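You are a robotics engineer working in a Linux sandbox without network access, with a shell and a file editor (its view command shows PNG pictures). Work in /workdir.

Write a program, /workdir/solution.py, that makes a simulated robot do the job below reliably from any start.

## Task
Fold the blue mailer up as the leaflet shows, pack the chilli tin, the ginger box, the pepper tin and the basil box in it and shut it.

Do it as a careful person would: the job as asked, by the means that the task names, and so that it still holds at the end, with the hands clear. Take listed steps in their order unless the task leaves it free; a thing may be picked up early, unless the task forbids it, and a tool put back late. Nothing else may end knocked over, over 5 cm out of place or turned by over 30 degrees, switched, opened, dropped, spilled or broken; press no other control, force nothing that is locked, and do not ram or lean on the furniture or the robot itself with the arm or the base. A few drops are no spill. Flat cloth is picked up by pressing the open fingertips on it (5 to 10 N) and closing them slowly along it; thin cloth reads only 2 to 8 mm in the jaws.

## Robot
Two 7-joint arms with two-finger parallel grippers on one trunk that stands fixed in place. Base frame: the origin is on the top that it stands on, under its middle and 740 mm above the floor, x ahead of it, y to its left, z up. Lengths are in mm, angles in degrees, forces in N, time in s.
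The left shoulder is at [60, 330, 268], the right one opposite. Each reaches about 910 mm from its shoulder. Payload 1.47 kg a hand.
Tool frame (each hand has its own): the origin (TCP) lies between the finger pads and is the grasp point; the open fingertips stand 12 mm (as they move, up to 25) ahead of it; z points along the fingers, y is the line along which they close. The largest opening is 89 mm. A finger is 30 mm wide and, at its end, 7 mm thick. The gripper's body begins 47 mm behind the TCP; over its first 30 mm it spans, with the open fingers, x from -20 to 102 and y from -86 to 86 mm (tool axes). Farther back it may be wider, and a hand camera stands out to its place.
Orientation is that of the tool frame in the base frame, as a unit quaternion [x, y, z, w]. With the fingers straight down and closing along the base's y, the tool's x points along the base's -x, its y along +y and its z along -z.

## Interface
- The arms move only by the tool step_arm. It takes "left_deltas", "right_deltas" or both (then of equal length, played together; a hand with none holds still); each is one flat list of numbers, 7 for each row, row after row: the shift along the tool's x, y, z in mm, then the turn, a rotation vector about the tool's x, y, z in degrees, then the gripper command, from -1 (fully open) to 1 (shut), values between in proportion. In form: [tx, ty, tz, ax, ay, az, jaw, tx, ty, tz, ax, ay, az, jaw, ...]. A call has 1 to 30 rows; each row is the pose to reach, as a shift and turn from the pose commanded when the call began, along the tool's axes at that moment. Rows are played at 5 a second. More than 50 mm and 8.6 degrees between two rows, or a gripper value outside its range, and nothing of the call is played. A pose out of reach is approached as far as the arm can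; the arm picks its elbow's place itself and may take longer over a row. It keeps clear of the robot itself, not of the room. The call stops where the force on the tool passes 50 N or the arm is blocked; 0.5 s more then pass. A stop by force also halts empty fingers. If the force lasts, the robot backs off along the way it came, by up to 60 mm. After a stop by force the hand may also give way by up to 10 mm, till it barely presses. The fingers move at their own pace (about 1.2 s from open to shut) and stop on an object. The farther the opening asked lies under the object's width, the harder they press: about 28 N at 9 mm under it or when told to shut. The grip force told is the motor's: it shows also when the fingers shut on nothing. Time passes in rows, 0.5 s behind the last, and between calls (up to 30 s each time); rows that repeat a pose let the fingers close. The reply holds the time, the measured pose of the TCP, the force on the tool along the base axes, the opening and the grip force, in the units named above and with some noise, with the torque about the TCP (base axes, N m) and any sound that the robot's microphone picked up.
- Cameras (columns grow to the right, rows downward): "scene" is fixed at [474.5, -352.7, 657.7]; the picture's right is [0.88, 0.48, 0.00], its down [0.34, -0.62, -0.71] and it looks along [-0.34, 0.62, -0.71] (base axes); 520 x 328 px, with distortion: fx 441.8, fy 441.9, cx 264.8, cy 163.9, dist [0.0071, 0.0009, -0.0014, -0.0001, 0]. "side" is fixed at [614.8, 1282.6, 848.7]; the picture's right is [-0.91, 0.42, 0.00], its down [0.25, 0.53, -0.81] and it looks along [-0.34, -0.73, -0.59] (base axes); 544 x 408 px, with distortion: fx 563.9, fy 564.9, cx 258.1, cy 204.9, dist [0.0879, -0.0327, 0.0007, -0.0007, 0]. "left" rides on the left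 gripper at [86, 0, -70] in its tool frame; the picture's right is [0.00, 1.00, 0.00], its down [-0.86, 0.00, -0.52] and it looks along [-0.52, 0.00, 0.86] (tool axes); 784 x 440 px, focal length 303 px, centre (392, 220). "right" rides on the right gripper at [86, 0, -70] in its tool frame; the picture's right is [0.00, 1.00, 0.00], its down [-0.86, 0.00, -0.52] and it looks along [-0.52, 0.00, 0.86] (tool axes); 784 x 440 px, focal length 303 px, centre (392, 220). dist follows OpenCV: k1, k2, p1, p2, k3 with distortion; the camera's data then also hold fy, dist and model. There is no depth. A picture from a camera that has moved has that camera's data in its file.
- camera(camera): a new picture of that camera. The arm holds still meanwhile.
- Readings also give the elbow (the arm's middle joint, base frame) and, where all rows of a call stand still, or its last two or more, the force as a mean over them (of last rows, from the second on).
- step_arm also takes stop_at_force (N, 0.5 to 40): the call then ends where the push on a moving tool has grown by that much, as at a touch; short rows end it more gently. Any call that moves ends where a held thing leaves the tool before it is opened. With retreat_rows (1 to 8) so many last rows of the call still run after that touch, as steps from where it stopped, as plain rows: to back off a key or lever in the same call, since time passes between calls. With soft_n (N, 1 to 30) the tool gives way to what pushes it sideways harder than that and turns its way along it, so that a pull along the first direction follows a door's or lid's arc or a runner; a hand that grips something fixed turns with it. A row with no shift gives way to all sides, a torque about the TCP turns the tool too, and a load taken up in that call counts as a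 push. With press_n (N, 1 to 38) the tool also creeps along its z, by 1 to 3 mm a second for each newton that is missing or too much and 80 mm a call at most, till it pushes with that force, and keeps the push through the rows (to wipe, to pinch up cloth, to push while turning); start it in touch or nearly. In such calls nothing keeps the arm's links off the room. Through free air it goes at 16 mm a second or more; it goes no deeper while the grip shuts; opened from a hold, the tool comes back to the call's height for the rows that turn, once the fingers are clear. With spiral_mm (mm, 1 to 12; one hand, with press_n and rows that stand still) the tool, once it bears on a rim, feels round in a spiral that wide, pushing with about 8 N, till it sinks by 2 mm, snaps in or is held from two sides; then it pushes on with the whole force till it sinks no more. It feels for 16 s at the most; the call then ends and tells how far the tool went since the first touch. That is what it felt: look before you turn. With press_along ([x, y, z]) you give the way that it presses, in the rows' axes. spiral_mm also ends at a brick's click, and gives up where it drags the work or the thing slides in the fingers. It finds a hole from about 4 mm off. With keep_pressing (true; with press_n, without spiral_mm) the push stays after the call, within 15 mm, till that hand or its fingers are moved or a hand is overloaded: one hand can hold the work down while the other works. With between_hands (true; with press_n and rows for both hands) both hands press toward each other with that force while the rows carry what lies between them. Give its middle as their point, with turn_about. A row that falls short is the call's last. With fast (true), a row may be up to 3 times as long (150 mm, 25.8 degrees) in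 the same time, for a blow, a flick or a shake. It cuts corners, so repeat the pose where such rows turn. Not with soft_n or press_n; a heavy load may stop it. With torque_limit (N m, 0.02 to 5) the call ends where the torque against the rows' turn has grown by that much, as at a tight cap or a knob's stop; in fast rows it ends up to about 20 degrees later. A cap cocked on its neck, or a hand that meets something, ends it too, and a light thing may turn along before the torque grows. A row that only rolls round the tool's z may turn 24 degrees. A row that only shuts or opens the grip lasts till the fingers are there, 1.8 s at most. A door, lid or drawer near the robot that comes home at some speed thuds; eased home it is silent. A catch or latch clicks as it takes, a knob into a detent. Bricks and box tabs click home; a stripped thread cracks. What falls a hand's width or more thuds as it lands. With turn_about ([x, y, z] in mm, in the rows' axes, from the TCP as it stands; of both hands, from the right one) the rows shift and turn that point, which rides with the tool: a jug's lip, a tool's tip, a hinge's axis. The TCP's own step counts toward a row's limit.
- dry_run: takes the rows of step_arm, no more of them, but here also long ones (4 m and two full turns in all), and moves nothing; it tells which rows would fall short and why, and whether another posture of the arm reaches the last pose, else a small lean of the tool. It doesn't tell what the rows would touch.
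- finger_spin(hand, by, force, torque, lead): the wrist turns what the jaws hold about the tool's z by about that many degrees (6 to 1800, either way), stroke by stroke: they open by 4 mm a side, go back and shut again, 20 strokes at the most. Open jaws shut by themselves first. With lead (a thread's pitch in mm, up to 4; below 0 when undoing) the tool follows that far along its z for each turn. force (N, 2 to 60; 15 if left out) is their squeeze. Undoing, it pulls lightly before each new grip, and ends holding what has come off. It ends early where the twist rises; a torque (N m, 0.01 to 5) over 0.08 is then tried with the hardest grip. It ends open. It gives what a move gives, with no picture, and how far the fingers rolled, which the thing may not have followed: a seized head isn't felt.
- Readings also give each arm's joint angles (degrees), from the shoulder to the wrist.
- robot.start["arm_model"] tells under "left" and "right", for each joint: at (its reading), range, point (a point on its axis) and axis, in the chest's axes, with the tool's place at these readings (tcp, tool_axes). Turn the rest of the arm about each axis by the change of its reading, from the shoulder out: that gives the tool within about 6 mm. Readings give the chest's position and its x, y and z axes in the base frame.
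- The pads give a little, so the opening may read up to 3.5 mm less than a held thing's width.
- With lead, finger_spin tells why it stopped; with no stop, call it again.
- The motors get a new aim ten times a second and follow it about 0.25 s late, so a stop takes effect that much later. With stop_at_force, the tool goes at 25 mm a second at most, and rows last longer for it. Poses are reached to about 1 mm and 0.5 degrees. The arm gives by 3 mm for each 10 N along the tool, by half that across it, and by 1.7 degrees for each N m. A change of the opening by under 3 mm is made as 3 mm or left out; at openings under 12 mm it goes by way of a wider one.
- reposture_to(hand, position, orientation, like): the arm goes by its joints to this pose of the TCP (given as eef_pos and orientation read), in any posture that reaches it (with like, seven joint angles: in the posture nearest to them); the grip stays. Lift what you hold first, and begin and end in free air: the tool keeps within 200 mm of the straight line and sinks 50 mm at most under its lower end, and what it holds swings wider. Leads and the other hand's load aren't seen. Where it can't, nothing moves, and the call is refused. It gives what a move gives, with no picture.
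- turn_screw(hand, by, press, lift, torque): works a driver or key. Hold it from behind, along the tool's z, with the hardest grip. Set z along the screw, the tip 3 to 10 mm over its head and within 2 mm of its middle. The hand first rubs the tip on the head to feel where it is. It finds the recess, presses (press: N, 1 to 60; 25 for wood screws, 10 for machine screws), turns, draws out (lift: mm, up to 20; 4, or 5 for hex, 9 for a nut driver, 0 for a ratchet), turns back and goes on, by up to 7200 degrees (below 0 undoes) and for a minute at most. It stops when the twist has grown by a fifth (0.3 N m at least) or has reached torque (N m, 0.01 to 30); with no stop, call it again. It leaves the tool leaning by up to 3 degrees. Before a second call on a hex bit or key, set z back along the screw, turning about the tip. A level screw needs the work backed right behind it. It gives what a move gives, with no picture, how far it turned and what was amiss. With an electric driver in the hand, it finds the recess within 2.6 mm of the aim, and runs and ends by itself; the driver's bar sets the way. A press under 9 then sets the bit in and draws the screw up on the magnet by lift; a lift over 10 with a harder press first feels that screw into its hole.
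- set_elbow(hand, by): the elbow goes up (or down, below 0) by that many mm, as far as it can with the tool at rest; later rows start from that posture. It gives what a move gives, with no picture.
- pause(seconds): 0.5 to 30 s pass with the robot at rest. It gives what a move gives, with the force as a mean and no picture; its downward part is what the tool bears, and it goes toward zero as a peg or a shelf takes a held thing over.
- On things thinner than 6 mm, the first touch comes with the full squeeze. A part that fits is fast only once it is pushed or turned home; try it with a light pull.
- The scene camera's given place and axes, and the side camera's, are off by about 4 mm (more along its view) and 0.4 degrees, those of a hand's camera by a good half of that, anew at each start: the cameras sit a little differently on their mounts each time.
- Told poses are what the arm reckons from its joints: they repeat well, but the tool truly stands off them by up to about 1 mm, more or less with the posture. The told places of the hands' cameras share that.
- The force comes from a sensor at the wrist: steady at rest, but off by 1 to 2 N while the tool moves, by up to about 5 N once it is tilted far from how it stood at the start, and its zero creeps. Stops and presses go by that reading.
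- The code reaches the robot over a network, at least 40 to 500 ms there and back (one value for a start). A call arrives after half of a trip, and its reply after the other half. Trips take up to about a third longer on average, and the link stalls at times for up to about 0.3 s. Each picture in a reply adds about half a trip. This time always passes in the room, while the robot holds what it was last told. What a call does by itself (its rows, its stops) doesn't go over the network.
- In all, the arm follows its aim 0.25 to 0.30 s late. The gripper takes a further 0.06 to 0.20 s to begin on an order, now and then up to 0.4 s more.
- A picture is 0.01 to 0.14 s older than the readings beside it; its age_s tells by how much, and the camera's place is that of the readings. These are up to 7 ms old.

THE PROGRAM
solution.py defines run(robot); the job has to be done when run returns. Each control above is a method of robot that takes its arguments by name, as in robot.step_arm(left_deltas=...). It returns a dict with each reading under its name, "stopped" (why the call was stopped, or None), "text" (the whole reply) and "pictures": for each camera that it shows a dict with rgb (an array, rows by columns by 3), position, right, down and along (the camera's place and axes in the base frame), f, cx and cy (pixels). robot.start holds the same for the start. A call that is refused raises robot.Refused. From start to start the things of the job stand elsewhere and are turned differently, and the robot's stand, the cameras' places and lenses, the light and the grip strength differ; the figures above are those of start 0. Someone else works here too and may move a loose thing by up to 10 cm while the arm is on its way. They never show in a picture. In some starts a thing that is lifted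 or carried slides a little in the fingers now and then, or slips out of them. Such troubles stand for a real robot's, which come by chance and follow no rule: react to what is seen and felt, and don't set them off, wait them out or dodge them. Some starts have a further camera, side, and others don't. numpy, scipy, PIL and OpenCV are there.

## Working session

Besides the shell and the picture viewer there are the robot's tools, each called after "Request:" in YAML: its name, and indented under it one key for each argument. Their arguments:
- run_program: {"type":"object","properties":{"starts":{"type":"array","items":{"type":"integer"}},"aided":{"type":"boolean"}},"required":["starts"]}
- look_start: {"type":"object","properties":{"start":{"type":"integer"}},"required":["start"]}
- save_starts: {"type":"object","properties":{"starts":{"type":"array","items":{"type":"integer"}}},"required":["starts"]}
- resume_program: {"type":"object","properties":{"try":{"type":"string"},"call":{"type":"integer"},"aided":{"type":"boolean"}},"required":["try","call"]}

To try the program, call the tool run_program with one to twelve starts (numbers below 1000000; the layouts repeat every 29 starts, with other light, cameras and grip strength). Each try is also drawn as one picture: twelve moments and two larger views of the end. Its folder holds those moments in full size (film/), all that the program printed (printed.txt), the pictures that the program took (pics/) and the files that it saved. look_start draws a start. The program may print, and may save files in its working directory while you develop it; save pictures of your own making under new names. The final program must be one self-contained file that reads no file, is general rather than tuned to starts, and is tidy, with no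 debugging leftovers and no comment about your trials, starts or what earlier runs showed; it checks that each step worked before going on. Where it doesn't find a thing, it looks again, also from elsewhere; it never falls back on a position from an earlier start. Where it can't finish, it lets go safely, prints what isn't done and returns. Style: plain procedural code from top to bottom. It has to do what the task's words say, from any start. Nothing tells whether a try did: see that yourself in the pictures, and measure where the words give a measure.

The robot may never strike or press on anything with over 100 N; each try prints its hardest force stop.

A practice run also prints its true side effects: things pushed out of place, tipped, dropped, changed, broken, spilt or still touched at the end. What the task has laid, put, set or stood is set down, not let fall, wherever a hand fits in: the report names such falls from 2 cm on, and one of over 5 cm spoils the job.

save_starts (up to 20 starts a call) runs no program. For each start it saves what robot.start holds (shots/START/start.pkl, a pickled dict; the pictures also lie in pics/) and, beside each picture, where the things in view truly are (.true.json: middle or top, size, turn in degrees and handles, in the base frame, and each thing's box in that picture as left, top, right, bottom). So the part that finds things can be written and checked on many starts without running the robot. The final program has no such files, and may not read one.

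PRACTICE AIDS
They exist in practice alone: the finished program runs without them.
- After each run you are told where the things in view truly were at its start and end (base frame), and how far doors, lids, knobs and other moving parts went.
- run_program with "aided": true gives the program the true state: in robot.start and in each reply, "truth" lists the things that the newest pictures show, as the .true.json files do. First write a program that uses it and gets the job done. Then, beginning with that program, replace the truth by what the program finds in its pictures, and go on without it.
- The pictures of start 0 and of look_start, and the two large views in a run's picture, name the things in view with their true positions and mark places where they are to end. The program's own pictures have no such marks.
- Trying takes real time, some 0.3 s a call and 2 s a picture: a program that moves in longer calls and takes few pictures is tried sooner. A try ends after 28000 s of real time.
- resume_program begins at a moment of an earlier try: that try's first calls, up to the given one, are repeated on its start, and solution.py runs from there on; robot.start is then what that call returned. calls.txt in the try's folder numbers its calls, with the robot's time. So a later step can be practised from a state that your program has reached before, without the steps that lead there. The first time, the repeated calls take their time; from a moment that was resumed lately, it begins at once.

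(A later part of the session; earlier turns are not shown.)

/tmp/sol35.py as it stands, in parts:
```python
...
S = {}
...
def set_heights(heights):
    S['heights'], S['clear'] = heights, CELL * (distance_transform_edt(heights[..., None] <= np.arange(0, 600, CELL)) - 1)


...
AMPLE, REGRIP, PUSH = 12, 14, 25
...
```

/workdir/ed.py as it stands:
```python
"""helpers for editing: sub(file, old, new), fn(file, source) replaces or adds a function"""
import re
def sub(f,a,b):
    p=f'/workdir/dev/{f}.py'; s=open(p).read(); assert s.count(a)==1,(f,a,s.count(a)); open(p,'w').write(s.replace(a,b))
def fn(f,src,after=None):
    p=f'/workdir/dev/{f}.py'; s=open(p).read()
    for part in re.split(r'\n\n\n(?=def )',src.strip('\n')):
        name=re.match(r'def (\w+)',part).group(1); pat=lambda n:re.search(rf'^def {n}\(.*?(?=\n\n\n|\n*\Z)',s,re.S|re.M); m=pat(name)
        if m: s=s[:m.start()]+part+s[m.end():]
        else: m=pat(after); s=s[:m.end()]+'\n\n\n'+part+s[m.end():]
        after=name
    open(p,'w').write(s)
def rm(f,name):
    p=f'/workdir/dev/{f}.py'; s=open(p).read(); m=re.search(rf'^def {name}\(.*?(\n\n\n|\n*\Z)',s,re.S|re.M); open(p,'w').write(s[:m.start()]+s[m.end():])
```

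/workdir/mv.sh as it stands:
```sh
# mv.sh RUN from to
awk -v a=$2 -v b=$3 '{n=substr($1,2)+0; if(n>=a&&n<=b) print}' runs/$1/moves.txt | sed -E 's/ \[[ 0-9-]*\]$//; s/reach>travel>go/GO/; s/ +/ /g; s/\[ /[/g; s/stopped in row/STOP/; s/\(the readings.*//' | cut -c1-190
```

```bash
cd /workdir && cat dev/vis.py | head -175
```

```text
# ---------------------------------------------------------------- pictures

BLUE, WARM, WOOD = 0.25, -0.25, -0.58


def prepared(name, shot):
    """A picture made ready for measuring. Its tone is high on blue card and low on wood and cut edges."""
    rgb, f, centre = np.ascontiguousarray(shot['rgb']), shot['f'], np.array([shot['cx'], shot['cy']]) - 0.5
    if shot.get('dist') is not None:
        lens, plain = (np.array([[f, 0, centre[0]], [0, fy, centre[1]], [0, 0, 1]]) for fy in (shot['fy'], f))
        rgb = cv2.undistort(rgb, lens, np.array(shot['dist'], float), None, plain)
    rgb = cv2.GaussianBlur(np.float32(rgb), (0, 0), 0.6) + 3
    arms = [arm_room(hand, *measured(hand))[0] for hand in HANDS]
    parts = [arm[:8] if hand == name else arm for hand, arm in zip(HANDS, arms)] + [(arm[:2] + arm[2:4]) / 2 for arm in arms]
    balls = np.vstack([np.vstack(parts) + [0, 0, 0, 4], S['body']])
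    return dict(name=name, rgb=rgb, tone=np.log(rgb[..., 2] / rgb[..., 0]), f=f, centre=centre, balls=balls,
                eye=np.array(shot['position'], float), axes=np.array([shot['right'], shot['down'], shot['along']], float))


def pictures(names):
    return [prepared(name, S['robot'].camera(camera=name)['pictures'][name]) for name in names if name in S['mounts']]


def project(view, points, mount=None):
    """Where points of the base frame lie in a picture, allowing for the shift and turn of the camera on its mount."""
    mount = S['mounts'][view['name']] if mount is None else mount
    local = (points - view['eye']) @ (cv2.Rodrigues(np.radians(mount[3:]))[0] @ view['axes']).T - mount[:3]
    return np.where(local[..., 2:] > 20, view['f'] * local[..., :2] / np.maximum(local[..., 2:], 20) + view['centre'], -999.0)


def sample(image, pixels):
    """An image's values at an array of pixels (rows by columns by 2); NaN outside it."""
    return cv2.remap(image, np.float32(pixels), None, cv2.INTER_LINEAR, borderValue=(np.nan,) * 3)


def tone_at(view, pixels):
    return sample(view['tone'], pixels) - S['casts'][view['name']]


def behind_robot(view, points):
    rays, centres = points - view['eye'], view['balls'][:, :3] - view['eye']
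    length = np.linalg.norm(rays, axis=-1, keepdims=True)
    ahead = rays / length @ centres.T
    nearest = np.clip(ahead, 0, length)
    return (np.sum(centres ** 2, 1) - 2 * nearest * ahead + nearest ** 2 < view['balls'][:, 3] ** 2).any(-1)


# ---------------------------------------------------------------- finding the mailer

def blank_edges():
    """Points along the panels' outlines: their panel's number, place, outward way and whether the card is cut there."""
    found = []
    for k, (name, (parent, _, _, outline)) in enumerate(PANELS.items()):
        joined = [np.float32(panel[3]) for other, panel in PANELS.items() if other == parent or panel[0] == name]
        for a, b in zip(np.array(outline), np.roll(outline, -1, 0)):
            out, count = unit([b[1] - a[1], a[0] - b[0]]), int(np.linalg.norm(b - a) / 6)
            for point in np.linspace(a, b, count + 2)[1:-1]:
                cut = all(cv2.pointPolygonTest(other, tuple(point + out), False) < 0 for other in joined)
                found.append([k, *point, 1.5, *out, 0, cut])
    found = np.array(found)
    return found[:, 0].astype(int), found[:, 1:4], found[:, 4:7], found[:, 7] > 0


EDGE_PANEL, EDGE_POINT, EDGE_OUT, EDGE_CUT = blank_edges()
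PANEL_AT = np.full((640, 640), -1, np.int8)
for _k, _panel in enumerate(PANELS.values()):
    cv2.fillPoly(PANEL_AT, [np.int32(np.round(_panel[3])) + 320], _k)


def world_frames(place, angles):
    """The axes and shifts (arrays) that carry each flat panel to its place in the base frame."""
    frames = panel_frames(angles)
    return turn(UP, place[2]) @ np.array([frames[name][0] for name in PANELS]), to_world(place, [frames[name][1] for name in PANELS])


def carried(frames, panels, points):
    return np.einsum('nij,nj->ni', frames[0][panels], points) + frames[1][panels]


def card_along(eye, frames, points):
    """How far behind each point (before it, below 0) the line of sight through it first meets card."""
    axes, shifts = frames
    start, rays = np.einsum('pij,pi->pj', axes, eye - shifts)[:, None], unit(points - eye) @ axes
    far = (1.5 - start[..., 2]) / np.where(abs(rays[..., 2]) < 1e-6, 1e-6, rays[..., 2])
    cell = np.clip(np.round(start + far[..., None] * rays) + 320, 0, 639).astype(int)
    hit = (PANEL_AT[cell[..., 1], cell[..., 0]] == np.arange(len(axes))[:, None]) & (far > 0)
    return np.where(hit, far, 9999).min(0) - np.linalg.norm(points - eye, axis=1)


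def edges_in(view, frames):
    """The edge points where a picture should pass from blue to brown: their numbers, flat places, pixels and outward ways."""
    axes = frames[0][EDGE_PANEL]
    sight = unit(np.einsum('nij,ni->nj', axes, view['eye'] - carried(frames, EDGE_PANEL, EDGE_POINT)))
    facing, side = sight[:, 2:], np.sum(sight * EDGE_OUT, 1, keepdims=True)
    face = np.sign(facing) * UP
    outward = unit(EDGE_OUT * abs(facing) - face * side)
    flat = EDGE_POINT + 1.5 * np.where(EDGE_CUT[:, None], face, outward)
    points, beside, beyond, inside, rim = (carried(frames, EDGE_PANEL, flat + by) for by in (
        0, np.cross(EDGE_OUT, UP), 4.5 * outward, -4 * outward, EDGE_OUT - 3 * face))
    pixels = project(view, points)
    normals = unit(project(view, beside) - pixels) @ [[0, 1], [-1, 0]]
    normals *= np.sign(np.sum(normals * (project(view, beyond) - pixels), 1, keepdims=True))
    depth = card_along(view['eye'], frames, np.vstack([points, beyond, inside, rim])).reshape(4, -1)
    strip = EDGE_CUT & (depth[3] > 0) & (3 * side[:, 0] * view['f'] > 2 * np.linalg.norm(points - view['eye'], axis=1))
    within = ((pixels > 4) & (pixels < np.array(view['tone'].shape[::-1]) - 5)).all(1)
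    shown = within & (depth[0] > -1) & (depth[2] < 999) & ((depth[1] > 999) | strip) & ~behind_robot(view, points)
    shown &= EDGE_CUT | (abs(facing[:, 0]) > 0.15)
    return np.flatnonzero(shown), flat[shown], pixels[shown], normals[shown]


def edge_offsets(view, pixels, normals, reach):
    """How many pixels outward of each given one the nearest end of blue lies; NaN where there is none."""
    if not len(pixels):
        return np.zeros(0)
    ts = np.arange(-reach - 3, reach + 4.0)
    line, along = pixels[:, None] + ts[:, None] * normals[:, None], (normals @ [[0, 1], [-1, 0]])[:, None]
    rgb = sum(sample(view['rgb'], line + k * along) for k in (-3, -1.5, 0, 1.5, 3)) / 5
    tone = np.log(rgb[..., 2] / rgb[..., 0]) - S['casts'][view['name']]
    windows = np.lib.stride_tricks.sliding_window_view(tone, 6, 1)
    blue, brown = windows[..., :3].max(-1), windows[..., 3:].min(-1)
    level = (blue + brown) / 2
    ends = (blue > BLUE) & (brown < 0.05) & (blue - brown > 0.4) & (windows[..., 2] >= level) & (windows[..., 3] < level)
    offsets = np.where(ends, ts[2:-3] + (windows[..., 2] - level) / np.maximum(windows[..., 2] - windows[..., 3], 1e-6), 999)
    nearest = offsets[np.arange(len(pixels)), abs(offsets).argmin(1)]
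    return np.where(nearest < 999, nearest, np.nan)


def fit(views, place, angles, slack, reaches=(16, 10, 6, 4, 3), calibrate=()):
    """Fit the mailer's place, and the angles named in slack (degrees of leeway), to the edges in some pictures.

    The mounts of the cameras in calibrate are fitted as well. Returns place, angles and the place's uncertainty in mm.
    """
    def unpack(x):
        mounts = dict(zip(calibrate, x[3 + len(slack):].reshape(-1, 6)))
        return x[:3], dict(angles, **dict(zip(slack, x[3:]))), mounts

    def pixels_at(x, found):
        where, folds, mounts = unpack(x)
        frames = world_frames(where, folds)
        return np.concatenate([np.sum(project(view, carried(frames, EDGE_PANEL[ks], flat), mounts.get(view['name'])) * normals, 1)
                               for view, (ks, flat, _, normals) in zip(views, found)])

    x = np.r_[place, [angles.get(name, 0.0) for name in slack], np.ravel([S['mounts'][name] for name in calibrate])]
    prior = np.r_[x[:3 + len(slack)], np.zeros(6 * len(calibrate))]
    stiffness = np.r_[30, 30, 15, list(slack.values()), [2, 2, 3, 0.22, 0.22, 0.22] * len(calibrate)] ** -2.0
    for reach in reaches:
        where, folds, mounts = unpack(x)
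        S['mounts'].update(mounts)
        found = [edges_in(view, world_frames(where, folds)) for view in views]
        offsets = np.concatenate([edge_offsets(view, edges[2], edges[3], reach) for view, edges in zip(views, found)])
        now = pixels_at(x, found)
        slopes = np.stack([(pixels_at(x + 0.05 * way, found) - now) / 0.05 for way in np.eye(len(x))], 1)
        slopes, offsets, step = slopes[np.isfinite(offsets)], offsets[np.isfinite(offsets)], 0 * x
        for scale in (reach, reach / 2, reach / 4, reach / 4):
            weights = 0.1 / (1 + ((offsets - slopes @ step) / scale) ** 2)
            normal = slopes.T * weights @ slopes + np.diag(stiffness)
            step = np.linalg.solve(normal, slopes.T * weights @ offsets + stiffness * (prior - x))
        x = x + step
    where, folds, mounts = unpack(x)
    S['mounts'].update(mounts)
    return where, folds, np.sqrt(np.diag(np.linalg.inv(normal))[:3] @ [1, 1, 4])


def agreement(views, place, angles):
    """How many of the mailer's edge points the pictures should show, and how many of them they do."""
    frames = world_frames(place, angles)
    offsets = np.concatenate([edge_offsets(view, *edges_in(view, frames)[2:], 3) for view in views])
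    return len(offsets), np.sum(abs(offsets) < 2.5)


def blueness(view, points):
    """1 where a picture shows blue at a point, -1 where it shows wood and about 0 where it can't tell."""
    tone = tone_at(view, project(view, points))
```

```bash
cd /workdir && awk '/^== [0-9]+ .*crease_back/{on=1} /fold_ears/{on=0} on' runs/069_start18/log.txt | cut -c1-150 | head -44; sh mv.sh 069_start18 105 150 | cut -c1-150; grep -h -A6 "crease_back" runs/06[79]_start*/log.txt | grep -o "back=[0-9]*/[0-9]*" | tr '\n' ' '
```

```text
== 82 t=154 cpu=42 crease_back 
   way 8319 7612 37 34 15 [279.8  14.2 288.8] 62
   route left -2 [185.1   9.5 125. ] [152.4  93.3 125. ] [343.7 269.8 220. ] [431.7 251.1 220. ]
## 94 see6 t=190 [239.7  35.1  68.8] [-0.3  1.1 -0.2] s0.6 480/510    
## 103 see7 t=201 [239.6  35.5  68.7] [-0.4 -0.5 -0.3] s0.7 412/446    
## 108 see8 t=210 [281.1  14.3 289.1] [ 0.1 -0.7  0.1] s0.8 496/533    
   plan 31 right (array([-64., 102.,  31.]), 135) [4]
## 115 see9 t=217 [281.2  14.5 288.9] [ 0.2  0.5 -0.1] s0.7 582/616    
## 124 see10 t=228 [281.9  14.4 288.8] [ 0.9  0.4 -0.2] s0.8 514/554    
## 140 see11 t=256 [285.8  17.9 289.2] [ 0.8 -0.1  0.2] s0.8 534/594    back=24/23
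== 140 t=256 cpu=63 raise_front 
   plan 23 right (array([-45.,  44.,  28.]), 0) [3]
## 148 see12 t=267 [269.9  12.  287. ] [-4.1 -3.   0. ] s1.8 300/496   tilt 22 front=62/75 back=5/22 lid=-7/-0
raise front: the mailer has moved
== 152 t=276 cpu=64 raise_front 1
## 156 see13 t=276 [269.7  12.7 287. ] [-4.3 -2.3 -0. ] s0.7 485/739  BAD tilt 22 front=93/75 back=1/22 lid=-1 flap=-1 rfe=1/-1 rbe=-0/0 rw=-1 ro=3/0 
   plan 15 right (array([-45.,  44.,  28.]), 0) [3]
## 161 see14 t=296 [269.5  12.1 287.1] [-4.5 -2.9  0.1] s0.8 445/570   tilt 22 front=94/75 back=1/22
   route right -3 [ 367.4 -106.5  220. ] [ 425.3 -225.2  220. ] [ 264.4 -102.6  125. ] [174.4 -46.4 125. ]
## 178 see15 t=330 [268.2  12.9 287. ] [-4.8 -2.1 -0. ] s1.5 338/598  BAD tilt 22 front=90/84 back=1/22 rfe=1/-5
== 178 t=330 cpu=83 raise_back 
   plan 33 left (array([214.,   0.,  28.]), 0) [2]
## 186 see16 t=345 [281.3   0.3 294.2] [-10.7   0.3  -2.8] s1.6 276/634 UNSURE BAD tilt 12 front=90/84 back=1/21 lid=17/-1
## 191 see17 t=349 [291.9  -0.5 296.8] [-0.1 -0.5 -0.2] s0.9 384/658   tilt 12 back=1/21 lid=10/-1
raise back: the mailer has moved
== 194 t=356 cpu=85 raise_back 1
## 198 see18 t=356 [292.1  -1.4 296.9] [-2.9 -2.4 -0.1] s0.7 475/777  BAD tilt 21 front=94/84 back=2/21 lid=-2/-1 flap=1/-0 rfe=8/-4 rbe=-0/0 rw=-0 ro
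   way 5604 5110 18 15 2 [292.1  -1.4 646.9] 96
## 203 see19 t=372 [281.1   3.8 293.5] [ 3.1  0.8 -0.5] s0.9 304/701 UNSURE  tilt 21 front=106/80 back=2/21 rfe=8/-4
## 212 see20 t=384 [268.7   5.7 294.5] [-1.3 -1.3 -0.5] s0.9 400/567   tilt 12 front=87/78 back=2/21 rfe=3/-4
## 217 see21 t=388 [292.4  -0.6 646.9] [-1.6 -0.6 -0.1] s0.9 380/541   tilt 12 front=85/78 back=2/21 rfe=3/-4
   plan 34 left (array([214.,   0.,  28.]), 0) [2]
## 224 see22 t=395 [279.7  -8.1 649.1] [-3.3 -3.1  0.1] s1.0 333/593   tilt 21 front=90/75 back=2/22 rfe=3/-4
## 238 see23 t=425 [272.8 -11.9 650.1] [-0.2 -2.9 -0.9] s1.4 498/578    back=77/77 rfe=3/-4
 #109 t=214 r pinch_front>let_go tip [71.3 -91.2 28.6] F [-0.1 -0.1 0.2] oF [-0.4 -0.6 -0.2] op 72.0 
 #110 t=215 r pinch_front>let_go>rise tip [71.5 -91.6 106. ] F [0.1 0.2 0. ] oF [-0.2 -0.7 -0.1] op 72.0 
 #111 t=217 r pinch_front>GO tip [39.6 -76.9 79.5] F [0. 0. 0.] oF [-0.2 -0.9 -0.3] op 46.8 
 #116 t=220 r pinch_front>GO tip [40.2 -77. 79.4] F [-0.3 -0.1 0.1] oF [-0.4 -0.7 -0.3] op 46.8 
 #117 t=223 r pinch_front tip [40.1 -76.9 29.9] F [-0.3 0.3 0.2] oF [-0.3 -0.6 -0.3] op 46.8 
 #118 t=226 r pinch_front tip [40. -61.7 30. ] F [-0. 0.5 0. ] oF [-0.3 -0.6 -0.4] op 2.8 g25 
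 #119 t=227 r pinch_front>squeeze tip [40. -61.7 30. ] F [0.1 0.3 -0.3] oF [-0.4 -0.7 -0.3] op 2.8 g25 
 #120 t=228 r pinch_front tip [39.8 -61.6 30. ] F [-0.3 -0.1 2.2] oF [-0.3 -0.5 -0.3] op 2.8 g25 
 #125 t=233 l press_down>GO>swing tip [-59.4 97.1 56.1] F [-0.7 -0.1 0.4] oF [0.6 -0.4 2.8] op 0.0 g22 
 #126 t=234 l press_down>GO tip [-59.6 97.3 32.2] F [-0.1 0.3 0.1] oF [-0.5 -0.2 1.8] op 0.0 g23 
 #127 t=236 l press_down tip [-59.1 97.8 5.9] F [-5.1 -5.2 16.1] oF [0.6 -0.4 3. ] op 0.0 g22 
 #128 t=238 l press_down>lean_on tip [-59.1 97.7 6. ] F [-1.5 -3.4 16.2] oF [0.3 -0.2 3. ] op 0.0 g22 
 #129 t=239 l press_down>lean_on tip [-59.2 97.7 5.8] F [-2.2 -1.6 17.4] oF [0.7 -0.4 3.1] op 0.0 g22 
 #130 t=241 l press_down>bear_down tip [-59.2 97.7 5.8] F [-3. -2.5 20. ] oF [0.9 -0.5 3.3] op 0.0 g22 
 #131 t=244 r tip [41.6 20.6 146. ] F [5.3 -5.7 4.7] oF [-2.1 -1.2 19.4] op 8.7 g28 
 #133 t=249 r tip [41.6 -32.5 110.7] F [3.8 -4. 1.9] oF [-2.7 -1.2 19.8] op 5.3 g26 
 #134 t=251 l let_go tip [-62.4 94. 24.8] F [0. 0.3 0.2] oF [-0.1 0.1 -0.5] op 0.0 g23 
 #135 t=253 l watch>go tip [-112.4 170.2 194.6] F [-0.2 -0.3 0.1] oF [-0.1 0.1 -0.5] op 0.0 g23 
 #136 t=256 r tip [36.5 -57.5 41.9] F [6.3 -2. 29.8] oF [-0.1 -0.3 0. ] op 2.8 g26 
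 #141 t=260 r let_go tip [41.9 -94.9 29. ] F [-0.3 0.2 -0.1] oF [0.1 -0.3 0.2] op 72.5 
 #142 t=261 r let_go>rise tip [41.8 -95.2 106.5] F [-0.1 0. 0.2] oF [0.2 -0.5 0.1] op 72.5 
 #143 t=266 l press_down>GO>swing tip [-45. 43.5 55.3] F [0. -0.5 -0.3] oF [-0.2 0.2 -0.1] op 0.0 g23 
 #144 t=267 l press_down>GO tip [-45.5 43.7 27.3] F [-0.4 -0.2 0.1] oF [-0.2 0.1 -0.2] op 0.0 g22 
 #149 t=270 l rise tip [-47.9 68.2 145.2] F [-0.2 -0.8 0.3] oF [-0.3 0.1 -0.2] op 0.0 g22 
 #150 t=271 r rise tip [44.1 -76.6 151.2] F [0. 0. -0.3] oF [0.3 -0.6 -0.1] op 72.5 
back=30/30 back=31/31 back=31/31 back=31/31 back=31/30 back=30/30 back=31/30 back=31/30 
```

```bash
cd /workdir && cat dev/strokes.py
```

```text
# ---------------------------------------------------------------- strokes and holds, in the mailer's frame

def floor_holds(us, vs, cameras=(0, 90, 180, 270)):
    return [fingers([u, v, 3], camera) for u in us for v in vs for camera in cameras]


def leaning_holds(spots, lean=15):
    """Shut fingers that press on the card with a corner. Each spot is u, v and the heading toward which the hand leans."""
    return [fingers([u - 15 * cos(way), v - 15 * sin(way), 3 + 15 * sin(lean)], way + half, 0.0, (lean * cos(way), lean * sin(way)))
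            for u, v, way in spots for half in (0, 180)]


def front_grips(us=(-72, -40, 40, 72)):
    return [fingers([u, -61.5, 30], camera) for u in us for camera in (0, 180)]


def spread(grip, jaw):
    """A grip on the front wall, opened outward: the inner finger stays near the wall's foot."""
    return shifted(grip, [0, min(0, 8 - jaw / 2), tip_length(jaw) - tip_length(0)], jaw)


def raising(crease, way, length, camera, angles, below=18, leans=0):
    """Poses in which the fingers' narrow side carries the free edge of a panel round its crease; the hand may lean outward."""
    way, poses = np.array([way[0], way[1], 0.0]), []
    for angle, radius, lean in np.broadcast(angles, length, leans):
        along, out, finger = (way * cos(a) + UP * sin(a) for a in (angle, angle - 90, max(angle, 90 - lean)))
        point = np.array([crease[0], crease[1], 1.5]) + 1.5 * out + radius * along - below * finger
        poses.append(touching([point[0], point[1], max(point[2], 1)], -way, camera, lean * way[:2]))
    return poses


def front_lift(last=146):
    angles = np.r_[0, steps(18, last, 6)]
    strokes = [raising((u, -61.5), (0, -1), np.interp(angles, [0, 18, 66, 120], [62.5, 58.5, 62.5, 69]), camera, angles,
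                       leans=np.interp(angles, [30, 130], [0, 26])) for u in (-28, 28) for camera in (90, 270)]
    holds = floor_holds((-45, 0, 45), (44,), (0, 180)) + floor_holds((-45, 0, 45), (40,), (90,))
    return [strokes], holds, ['front', 'left front ear', 'right front ear']


def back_crease(grips):
    strokes = [[shifted(grip, [0, 123 * (1 - cos(a)), 123 * sin(a)], 0.0) for a in steps(0, 72, 6)] for grip in grips]
    holds = leaning_holds([(s * u, 108, 90 - s * way) for s in SIDES for u, way in ((30, 0), (70, 45), (80, 75))])
    return [strokes], floor_holds((-70, 0, 70), (103,), (0, 90, 180)) + holds[::2], list(PANELS)


def back_fold(last=147):
    strokes = [raising((u, 61.5), (0, 1), 239, camera, steps(22, last, 6), 30) for u in (-50, 0, 50) for camera in (90, 270)]
    return [strokes], floor_holds((214,), (0,), (0,)) + floor_holds((-214,), (0,), (180,)), ['flap', 'left wing', 'right wing']


def ear_strokes(s, end, last=156):
    """end is -1 for the front ear and 1 for the back one, where the hand leans out from under the lid."""
    strokes = []
    for camera in [90 - 90 * s] + ([270 + 45 * s, 270] if end < 0 else []):
        stroke, axes = [], turn(UP, camera)
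        for angle in steps(0, last, 8):
            along, out = np.array([s * cos(angle), -end * sin(angle), 0]), np.array([s * sin(angle), end * cos(angle), 0])
            lean = (s * np.interp(angle, [65, 115], [30, 0]), -np.interp(angle, [20, 90, 146], [0, 10, 18])) if end > 0 else (0, 0)
            corner = axes @ ([15, 12, 0] * np.tanh((4 * out + along * (angle < 20)) @ axes))
            stroke.append(fingers([s * 100, end * 62.5 + 1, 22] + 41 * along + 1.5 * out + corner, camera, 0.0, lean))
        lead = [[s * 35, 32, 0], [0, 25, 0]] if end > 0 else [[0, -14, 0]]
        strokes.append([shifted(stroke[0], by) for by in lead] + stroke)
    return strokes


def strip_strokes(s):
    """The shut fingers raise the side strip and lay its end over."""
    strokes = []
    for camera in (0, 180):
        stroke = []
        for angle in np.r_[0, steps(6, 96, 5)]:
            stroke += raising((s * 103.2, -10), (s, 0), np.interp(angle, [0, 6, 30, 70], [130.8, 127, 120, 122]), camera, [angle],
                              np.interp(angle, [25, 70], [11, 22]))
        strokes.append(stroke + [fingers([s * (115 - 44 * sin(a)), -10, 70 + 38 * cos(a)], camera) for a in steps(24, 84, 12)])
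    return strokes


def straddling(s, inner, outer, z, rock=0):
    """Fingers on either side of a side wall. The hand leans forward, so that its palm can reach the wall's rim."""
    return fingers([s * (inner + outer) / 2, 14, z], 270, outer - inner, (s * rock, -29))


def roll_strokes(s):
    """The inner finger strokes the raised strip down over the ears, the outer one keeps the outer wall upright."""
    tips = [(188, 242, 90), (150, 204, 94), (110, 164, 100), (90, 144, 98), (78, 128, 91), (73, 122, 82), (71, 118, 72), (68, 112, 63),
            (66, 107, 54), (69, 106, 44), (72, 106, 34), (74, 106, 21), (80, 106, 21), (86, 106, 21), (92, 106, 21), (99, 99, 21)]
    return [[straddling(s, *tip) for tip in tips]]


def catch_stroke(s, outer):
    """The fingers gather up a side wall that has sprung back half rolled."""
    stroke = [straddling(s, 57 + 55 * cos(angle), 109 + 55 * cos(angle), 16 + 55 * sin(angle), 28) for angle in np.linspace(outer - 14, 84, 5)]
    return [shifted(stroke[0], 70 * UP)] + stroke + [straddling(s, 66, 114, 70, 12)]


def brace_strokes(s, back=76):
    """The rear fingertip draws a back ear down, and so the back wall up, till the front fingertip is on the front ear."""
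    angles = np.maximum((70, 70, 70, 71, 75, 80, 85, 88), back - 7)
    points = [[s * 102, 45 + radius * cos(angle + 40), 0.9 + radius * sin(angle + 40)] for angle, radius in zip(angles, [80, 71, 68] + [66.5] * 5)]
    return [[fingers(point, camera, 20, (0, -2)) for point in points] for camera in (0, 180)]


def flap_grips(us=(-64, 64)):
    return [fingers([u, 64, 193], camera) for u in us for camera in (0, 180)]


def wing_strokes(s, last=146):
    strokes = []
    for camera in (270 + 40 * s, 270 + 85 * s):
        stroke, axes = [], turn(UP, camera)
        for angle in steps(0, last, 8):
            along, out = np.array([s * cos(angle), -sin(angle), 0]), np.array([s * sin(angle), cos(angle), 0])
            lean = s * np.interp(angle, [60, 120], [16, 4]), -np.interp(angle, [20, 90, 140], [0, 10, 18])
            corner = axes @ ([15, 10, 0] * np.tanh((4 * out + along * (angle < 20)) @ axes))
            stroke.append(fingers([s * 92, 63, 132] + 41 * along + 1.5 * out + corner, camera, 0.0, lean))
        strokes.append([shifted(stroke[0], by) for by in ([s * 20, 25, 0], [0, 18, 0])] + stroke)
    return strokes


def tipped(grip, angle):
    """A grip on the upright flap, tipped forward about its crease."""
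    fold, crease = turn([1, 0, 0], angle), np.array([0, 64, 184.5])
    return crease + fold @ (grip[0] - crease), fold @ grip[1], grip[2]


def flap_strokes(angles, last=126):
    """The ends of the shut fingers lead the flap's edge down round its crease."""
    points = [on_panel(dict(angles, flap=angle), 'flap', 0, 300.5 - 15 * (angle > 90), 0) - [0, 15 * (angle > 90), 0]
              for angle in steps(angles['flap'], last, 6)]
    return [[fingers(point + [u, 0, 0], camera) for point in points] for u in (-15, 15) for camera in (90, 270)]


def rim_holds():
    """Shut fingertips on top of a side wall, clear of the lid."""
    return [fingers([s * 113, -22, 62], 90 - 90 * s, 0.0, (s * 14, 0)) for s in SIDES]


def astride(u, camera, lid, flap, lean=0, slack=0):
    """Open fingers astride the flap's crease: the front fingertip on the flap, the rear one on the lid."""
    angles, across = dict(back=89, lid=lid, flap=flap), np.array([0, cos(lean), sin(lean)])
    front, normal = on_panel(angles, 'flap', u, 286, 0), panel_frames(angles)['lid'][0][:, 2]
    jaw = (on_panel(angles, 'lid', u, 200, 0) - front) @ normal / (across @ normal) + slack
    return fingers(front + across * jaw / 2, camera, jaw, (0, -lean))


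def shut_strokes(angles, flap=115):
    """Astride the crease, the fingers fold the flap under and lead it in behind the front wall."""
    first = angles['back'] + angles['lid'] - 89
    states = [(first, angle, 0, 14) for angle in steps(angles['flap'] - 10, flap, 8)]
    states += [(lid, flap, max(0, lid - 46), np.interp(lid, [first, 10], [14, 0])) for lid in steps(first, 67, 4)]
    strokes = []
    for camera in (0, 180):
        stroke = [astride(0, camera, *state) for state in states]
        strokes.append(stroke + [fingers([0, -62 + stroke[-1][2] / 2, 70], camera, stroke[-1][2])])
    return strokes


SLOTS = {'chilli tin': (25, 31, 0), 'ginger box': (-36.5, 31, 5), 'pepper tin': (25, -25, 0), 'basil box': (-36.5, -25, 5)}


def spice_grip(length):
    """The grip across a spice's length, in a frame under its middle; the hand leans away from the lid."""
    return fingers([0, -6, 11], 270, length, (0, -9))


def side_grips():
    """Grips across a spice's width, which leave the hand free to lean along it."""
    return [fingers([-lean / 5, 0, 7 + 15 * sin(lean)], camera, SPICE_WIDTH, (lean, 0)) for lean in (0, 12, 24) for camera in (0, 180)]


def slot(u, v, tilt, length):
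    """That grip at a place on the mailer's floor, tilted about the spice's right end to clear the left wall."""
    tcp, axes, jaw = spice_grip(length)
    tip, end = turn([0, 1, 0], tilt), np.array([length / 2, 0, 0])
    return tip @ (tcp - end) + end + [u, v, 3], tip @ axes, jaw


def nudge(v, us=(-30, -20, -12, -5, 2, 7, 9.5, 9.5, 2)):
    """The shut fingers push a tin along to the right wall."""
    return [fingers([u, v, 18], 270, 0.0, (0, -9)) for u in us]


def ear_fold(s):
    return [ear_strokes(s, 1), ear_strokes(s, -1)], front_grips((-72 * s, -40 * s)), []


def strip_lift(s):
    return [strip_strokes(s)], front_grips((-72 * s, -40 * s)), [SIDES[s] + ' inner']


def first_wall(s):
    return [[[grip] for grip in front_grips((72 * s, 40 * s))], roll_strokes(s)], [stroke[-1] for stroke in brace_strokes(-s)], []


def second_wall(s):
    return [roll_strokes(s)], front_grips((-72 * s, -40 * s)), []


def packing():
    return [[[slot(*SLOTS[name], SPICES[name][0]) for name in SPICES]]], [], []


def wing_fold(s):
    return [wing_strokes(s)], flap_grips((-64 * s,)), []


def closing():
    return [[[tipped(grip, angle) for angle in steps(0, 50, 6)] for grip in flap_grips((-64, 0, 64))],
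            flap_strokes(dict(back=89, flap=24)), shut_strokes(dict(back=89, lid=0, flap=69))], rim_holds(), []
```

```bash
cd /workdir && export OMP_NUM_THREADS=1 OPENBLAS_NUM_THREADS=1; awk '/^== [0-9]+ .*tip_flap/{on=1} on' runs/069_start17/log.txt | cut -c1-170 | head -40; cat sv.py; python sv.py 069_start17 64
```

```text
== 677 t=1022 cpu=152 tip_flap 
   way 10805 9296 29 18 4 [ 233.1  -63.1 1445.7] 159
   route right 0 [  84.1 -101.1  345. ] [ 167.5 -109.6  388.1] [ 353.5 -267.4  388.1] [ 519.8 -232.1  345. ]
   route left -2 [317.8 -31.9 283. ] [ 370.  -105.2  283. ] [ 154.7 -186.2  105.4] [138.5 -97.7 105.4]
## 692 see58 t=1070 [ 232.1  -61.4 1415.3] [-1.9  1.6  0.3] s0.9 499/677    
## 701 see59 t=1079 [ 231.9  -61.2 1415.3] [-2.1  0.8  0.3] s1.5 439/606    
## 706 see60 t=1083 [ 234.   -60.9 1444.7] [-3.   3.1 -0.3] s1.2 522/603    
   plan 15 right (array([-119. ,  -22. ,   86.3]), 180) [4 2 0]
   route left 7 [ 170.2 -159.5  295. ] [331.  -92.3 295. ] [258.6 -48.3 295. ] [117.2 -93.4 295. ]
## 717 see61 t=1099 [ 235.5  -62.8 1445.7] [-0.5  1.2  0.7] s0.9 679/756    
## 726 see62 t=1107 [ 235.5  -62.6 1445.6] [-0.5  1.4 -0.4] s0.9 660/731    
## 735 see63 t=1119 [ 235.3  -63.4 1445.9] [-0.7  0.6 -0.1] s0.6 589/705    
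## 744 see64 t=1130 [ 235.8  -63.4 1445.6] [-0.2  0.6 -0.4] s0.7 602/694  BAD  flap=87/25
== 744 t=1130 cpu=186 fold_flap 
## 753 see65 t=1142 [ 235.8  -63.  1446.3] [-0.2  0.   0.3] s0.6 591/737  BAD  lid=-2/-1 flap=76/25
== 753 t=1142 cpu=189 shut_lid 
  #755 t=1154 r  tip [  1.9   4.9 156.1] F [-1.7 -1.5  6.7] oF [-0.7  1.9  2.2] op 49.5  stopped in row 25 (right hand): the force on the tool passed its limit at 58 N (t
shut lid: stopped in row 25 (right hand): the force on the tool passed its limit at 58 N (the readings are from after the stop); the commanded pose is now the measured on
   route left -10 [118.4 -97.5 230. ] [ 95.4  70.9 140. ] [294.7 159.7  78.1] [367.5 106.8 220. ]
== 766 t=1186 cpu=206 shut_lid 1
## 770 see66 t=1186 [ 235.1  -65.2 1446.8] [-0.9 -0.2 -0.2] s0.8 605/653    front=91/90 back=90/90 lid=13/12 flap=21/21 rfe=90 rbe=90/90 rw=84/84 ro=89/90 rt=90/81 ri=90/
   plan 15 right (array([-119. ,  -22. ,   86.3]), 180) [4 2 0]
## 777 see67 t=1215 [ 235.   -64.2 1447.5] [-1.   0.8  0.5] s0.7 494/565    
## 786 see68 t=1224 [ 234.6  -65.7 1448.3] [-0.4  1.3  0.3] s0.7 491/548    
## 794 see69 t=1237 [ 237.1  -69.8 1446. ] [ 0.1  0.2 -0. ] s0.7 501/535    lid=59/59 flap=19/20
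shut lid: the flap has not gone in
   route left 3 [118.9 -99.2 170. ] [93.3 87.5 80. ] [222.3  89.8 130. ] [367.5 106.8 220. ]
== 804 t=1274 cpu=251 shut_lid 2
## 808 see70 t=1274 [ 236.   -69.5 1445.5] [-1.  -0.5 -0.5] s0.8 574/610    front=91/90 back=91/91 lid=52/51 flap=20/20 rfe=90 rbe=90 rw=86/88 ro=88/90 rt=90/81 ri=90/98 
   plan 15 right (array([-119. ,  -22. ,   86.3]), 180) [4 2 0]
## 816 see71 t=1293 [ 237.   -68.8 1445.8] [ 0.   0.2 -0.2] s0.9 405/424    
## 825 see72 t=1301 [ 237.   -69.3 1446. ] [-0.   0.7  0. ] s0.8 397/415    
## 834 see73 t=1315 [ 236.8  -69.6 1446. ] [-0.2  0.4 -0. ] s0.7 494/528    lid=59/59 flap=19/20
shut lid: the flap has not gone in
   route left 5 [119.6 -98.7 170. ] [107.2  -9.6 170. ] [197.1 127.1  78.1] [367.5 106.8 220. ]
== 843 t=1350 cpu=285 shut_lid 3
## 847 see74 t=1350 [ 235.8  -68.1 1445. ] [-1.2 -0.1  0. ] s0.8 582/609    front=91/90 back=91/91 lid=54/53 flap=19/20 rfe=90 rbe=90 rw=85/88 ro=88/90 rt=90/81 ri=90/98 
   plan 15 right (array([-119. ,  -22. ,   86.3]), 180) [4 2 0]
## 854 see75 t=1368 [ 236.7  -67.6 1445.2] [-0.3  0.4  0.2] s0.8 410/429    
## 863 see76 t=1376 [ 237.2  -67.9 1445.4] [0.2 1.1 0.4] s0.8 404/422    
"""sv.py RUN i: draw a recorded see"""
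exec(open('dev/chk.py').read())
R=Run(sys.argv[1]); e,V,P,A=R.at(int(sys.argv[2])); p,a,sure=measure(V,S['place'],e['expected'])
print(p,P,sure,DBG['q'],{short(n):(round(a[n]),A.get(n)) for n in PANELS if abs(a[n])>3 or abs(A.get(n,0))>3})
if len(sys.argv)>3: p,a=P,dict(a,**A)
montage([draw(v,p,a,scale=2) for v in V],2,(700,420))Traceback (most recent call last):
  File "/workdir/sv.py", line 3, in <module>
    R=Run(sys.argv[1]); e,V,P,A=R.at(int(sys.argv[2])); p,a,sure=measure(V,S['place'],e['expected'])
                                ~~~~^^^^^^^^^^^^^^^^^^
  File "<string>", line 77, in at
  File "/tmp/sol35.py", line 1981, in restore
    for p in S['spices'].values(): H = np.where(np.linalg.norm(CELLS[..., :2] - p[:2], axis=-1) < 85, H.clip(0, 30), H)
             ~^^^^^^^^^^
KeyError: 'spices'
```

```bash
cd /workdir && sed -n 55,95p dev/chk.py | cut -c1-260; cat ev.py; sed -n 175,240p dev/vis.py
```

```text
    RR=pickle.load(open(f'runs/034_start{s}/shots.pkl','rb')); setpose('right',RR[4]['pictures']['right'])
    for r in RR:
        for n,p in r['pictures'].items(): setpose(n,p)
        V+=[prepared(n,p) for n,p in r['pictures'].items()]
    for h in HANDS: S['aim'][h]=measured(h)
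    return V0,V
SURV=[11,20,27,28,15,24,0,21,147,26]
def setpose(n,p):
    if n not in HANDS: return
    y=unit(p['right']); z=unit(.856*np.array(p['along'])-.517*np.array(p['down'])); R=np.c_[np.cross(y,z),y,z]
    S['reply']=dict(S['reply'],**{n+'_eef_pos':p['position']-R@[86,0,-70],n+'_orientation':Rotation.from_matrix(R).as_quat(),n+'_opening':0.0})
def load(s):
    S.clear(); S.update(spices={},packed=[],waiting=None,ample=AMPLE); S.update(pickle.load(open(f'maps/{s}.pkl','rb')))
class Run:
    def __init__(s,name):
        s.dir=glob.glob(f'runs/{name}')[0]; s.D=pickle.load(open(s.dir+'/dbg.pkl','rb'))
        s.files=sorted(glob.glob(s.dir+'/pics/*.png'),key=lambda f:int(os.path.basename(f).split('_')[0]))[-len(s.D['pics']):]
    def view(s,k):
        name,meta,reply,n=s.D['pics'][k]; assert name in os.path.basename(s.files[k]); S['reply']=reply
        return prepared(name,dict(meta,rgb=cv2.imread(s.files[k])[...,::-1]))
    def at(s,i):
        e=s.D['sees'][i]
        if S.get('run')!=s.dir: S.clear(); restore(dict(s.D['map'],run=s.dir))
        S.update(copy.deepcopy(e['S'])); m=e['truth'].get('blue mailer')
        return e,[s.view(k) for k in e['pics']],m and np.r_[m['centre'][:2],S['place'][2]+wrap(m['yaw']-S['place'][2])],{TN[n[12:]]:t['now'] for n,t in e['truth'].items() if 'now' in t}
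def plan_view(places=(),poses={},k=0.6):
    """top view: x up, y left"""
    P=lambda p:(int((700-p[1])*k),int((750-p[0])*k))
    g=np.dstack([*np.meshgrid(750-np.arange(int(1000*k))/k,700-np.arange(int(1400*k))/k,indexing='ij'),np.zeros((int(1000*k),int(1400*k)))])
    im=np.full(g.shape,60,np.uint8); im[mapped('table',g)>0]=(170,200,220); im[mapped('clear',g)<0]=(60,60,200)
    for f in (POLE_BALLS[0],*S['shoulder'].values()): cv2.circle(im,P(f),int(63*k),(255,255,255),-1)
    for i,p in enumerate(places):
        F=panel_frames(S['angles'])
        for n,(_,_,_,o) in PANELS.items(): cv2.polylines(im,[np.int32([P(to_world(p,F[n][0]@[u,v,0]+F[n][1])) for u,v in o])],True,[(255,0,0),(0,150,0),(200,0,200),(0,120,255)][i%4],1)
    for h,pose in poses.items():
        for b in arm_balls(h,[pose]): cv2.circle(im,P(b),int(b[3]*k),(0,0,0) if h=='left' else (0,0,255),1)
    return im

def state_at(run,n):
    D=pickle.load(open(f'runs/{run}/dbg.pkl','rb')); boot(int(run.split('start')[1])%29)
    restore(dict([x for x in D['notes'] if x[0]<=n][-1][3],**D['map'])); return D
"""ev.py RUNGLOB...: measure() on recorded sees; prints the wrong or unsure ones"""
exec(open('dev/chk.py').read())
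from multiprocessing import Pool
def one(d):
    R=Run(os.path.basename(d)); out=[]; E=[]
    for i in range(len(R.D['sees'])):
        if R.D['sees'][i]['step']=='survey': continue
        e,V,P,A=R.at(i)
        if e['expected']=={'lid':84}: e['expected']['flap']=95; S['angles']['flap']=67
        p,a,sure=measure(V,S['place'],e['expected']); err=to_mailer((0,0,p[2]),p-P) if P is not None else np.zeros(3)
        w={short(n):(round(a[n]),round(A[n])) for n in A if abs(a[n]-A[n])>(16 if 'top' in n or 'inner' in n else 6)}
        if sure: E.append(err)
        if w or not sure or abs(err).max()>3.5: out.append(f"{d[5:]} {i} {e['step']} {err} {'' if sure else 'UNSURE'} {DBG['q']} {w} n={len(e['expected'])}")
    return out,E
with Pool(2) as P: res=P.map(one,sorted(sum([glob.glob('runs/'+g) for g in sys.argv[1:]],[])),1)
for o,_ in res: print(*o,sep='\n')
E=np.vstack([e for _,e in res if e]); print(len(E),E.mean(0),E.std(0))
    tone = tone_at(view, project(view, points))
    return np.where(np.isnan(tone), 0, np.where(tone > BLUE, 1, np.where(tone < WARM, -1, -0.15)))


def mailer_points(angles, panels=PANELS):
    frames = panel_frames(angles)
    return np.vstack([GRIDS[name] @ frames[name][0].T + frames[name][1] for name in panels])


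def climb(scores, places, sizes):
    """Of some places the best, after the better ones have been improved by ever smaller random steps."""
    random = np.random.default_rng(0)
    for count, size in zip((120, 120, 60, 30, 10, 5, 3), sizes):
        places = places[np.argsort(-np.hstack([scores(places[k:k + 4000]) for k in range(0, len(places), 4000)]))[:count]]
        tries = places[:, None] + random.normal(0, 1, (len(places), 16, len(size))) * size * (np.arange(16) > 0)[:, None]
        places = tries[np.arange(len(places)), scores(tries.reshape(-1, len(size))).reshape(-1, 16).argmax(1)]
    return places[scores(places).argmax()]


def search(views, middle, spread):
    """The place, within spread of middle, where the mailer as it is folded now covers most blue and least wood."""
    points = mailer_points(S['angles'])[::2]
    return climb(lambda places: sum(blueness(view, points_at(places, points)).mean(1) for view in views),
                 middle + np.random.default_rng(0).uniform(-1, 1, (6000, 3)) * spread, np.outer((30, 20, 12, 7, 4, 2), (1, 1, 0.4)))


# ---------------------------------------------------------------- finding the spices
# Each spice: its length, and how much darker its top is than the label on it, in the logarithms of red, green and blue.

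SPICES = {'chilli tin': (70, (0.1, 0.95, 0.95)), 'ginger box': (75, (0.03, 0.18, 0.9)),
          'pepper tin': (70, (1.1, 1.1, 1.0)), 'basil box': (75, (1.0, 0.45, 0.85))}
SPICE_WIDTH, CLEARLY = 48, 0.33


def label_scores(views, name, places):
    """For each picture, how well a spice's label and the colour round it fit at some places (x, y, yaw, height of the top)."""
    length, hue = SPICES[name][0], np.eye(3, dtype=np.float32) - 0.22
    colour = np.float32(SPICES[name][1]) @ hue
    edges = [((u * length, s * 12.7, 0), (0, s, 0)) for s in SIDES for u in (-0.3, 0, 0.3)]
    edges += [((s * 0.41 * length, v, 0), (s * 0.6, 0, 0)) for s in SIDES for v in (-7, 7)]
    points = points_at(places, np.array([np.add(point, np.multiply(out, by)) for point, out in edges for by in (-5, -3, -1.3, 1.5, 4, 7)]))
    points[..., 2], scores = places[:, 3:], []
    for view in views:
        label, border = np.log(sample(view['rgb'], project(view, points))).reshape(-1, len(edges), 2, 3, 3).mean(3).transpose(2, 0, 1, 3)
        step = (label - border) @ hue / (colour @ colour)
        match = np.tanh(2 * (step @ colour - 1.2 * np.linalg.norm(np.cross(step, colour), axis=-1))).clip(-0.15)
        tint = np.ptp(label.mean(1) - np.multiply([0, 0.4, 1], S['casts'][view['name']] - 0.2), axis=-1)
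        scores.append(np.nan_to_num((match.mean(1) + match.min(1)) / 2 - np.maximum(tint - 0.2, 0)).clip(-0.05))
    return np.array(scores)


def find_spice(views, name, spots, top):
    """The place of a spice that lies near one of some spots, and how clearly the best picture shows it there."""
    places = np.array([[x, y, yaw, top] for x, y in spots for yaw in range(0, 180, 20)])
    place = climb(lambda places: label_scores(views, name, places).sum(0) - ((places[:, 3] - top) / 25) ** 2, places,
                  np.outer((4, 3, 2, 1.3, 0.8, 0.5, 0.3), (1, 1, 2, 0.4)))
    return place, label_scores(views, name, place[None]).max()
```

```bash
cd /workdir && export OMP_NUM_THREADS=1 OPENBLAS_NUM_THREADS=1; python - <<'E'
from ed import *
fn('dbg','''
def restore(state):
    S['ample'] = AMPLE; S.update(state); set_heights(S['heights'])
''')
E
for d in runs/06[79]_start*; do echo -n "$(basename $d):$(ls $d/pics | grep -c side.png) "; done; echo; ls shots/*/pics | grep -c side.png; ls shots | wc -l; python sv.py 069_start17 64
```

```text
067_start1:65 067_start10:79 067_start11:20 067_start15:71 067_start20:6 067_start24:64 067_start27:42 067_start28:27 067_start3:60 067_start4:59 067_start5:69 067_start6:70 069_start11:51 069_start12:58 069_start13:66 069_start14:59 069_start15:82 069_start16:58 069_start17:84 069_start18:72 069_start20:79 069_start27:62 069_start28:29 069_start9:60 
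45
45
[ 235.8  -63.4 1445.6] [ 236.  -64. 1446.] True ['s0.7 602/694'] {'front': (91, 90.0), 'back': (91, 89.2), 'flap': (87, 24.9), 'rfe': (90, None), 'rbe': (90, None), 'rw': (84, 83.6), 'ro': (89, None), 'rt': (90, 81.0), 'ri': (90, None), 'lfe': (93, 89.5), 'lbe': (90, None), 'lw': (86, 82.2), 'lo': (90, 89.6), 'lt': (87, 87.1), 'li': (90, 92.2)}
```

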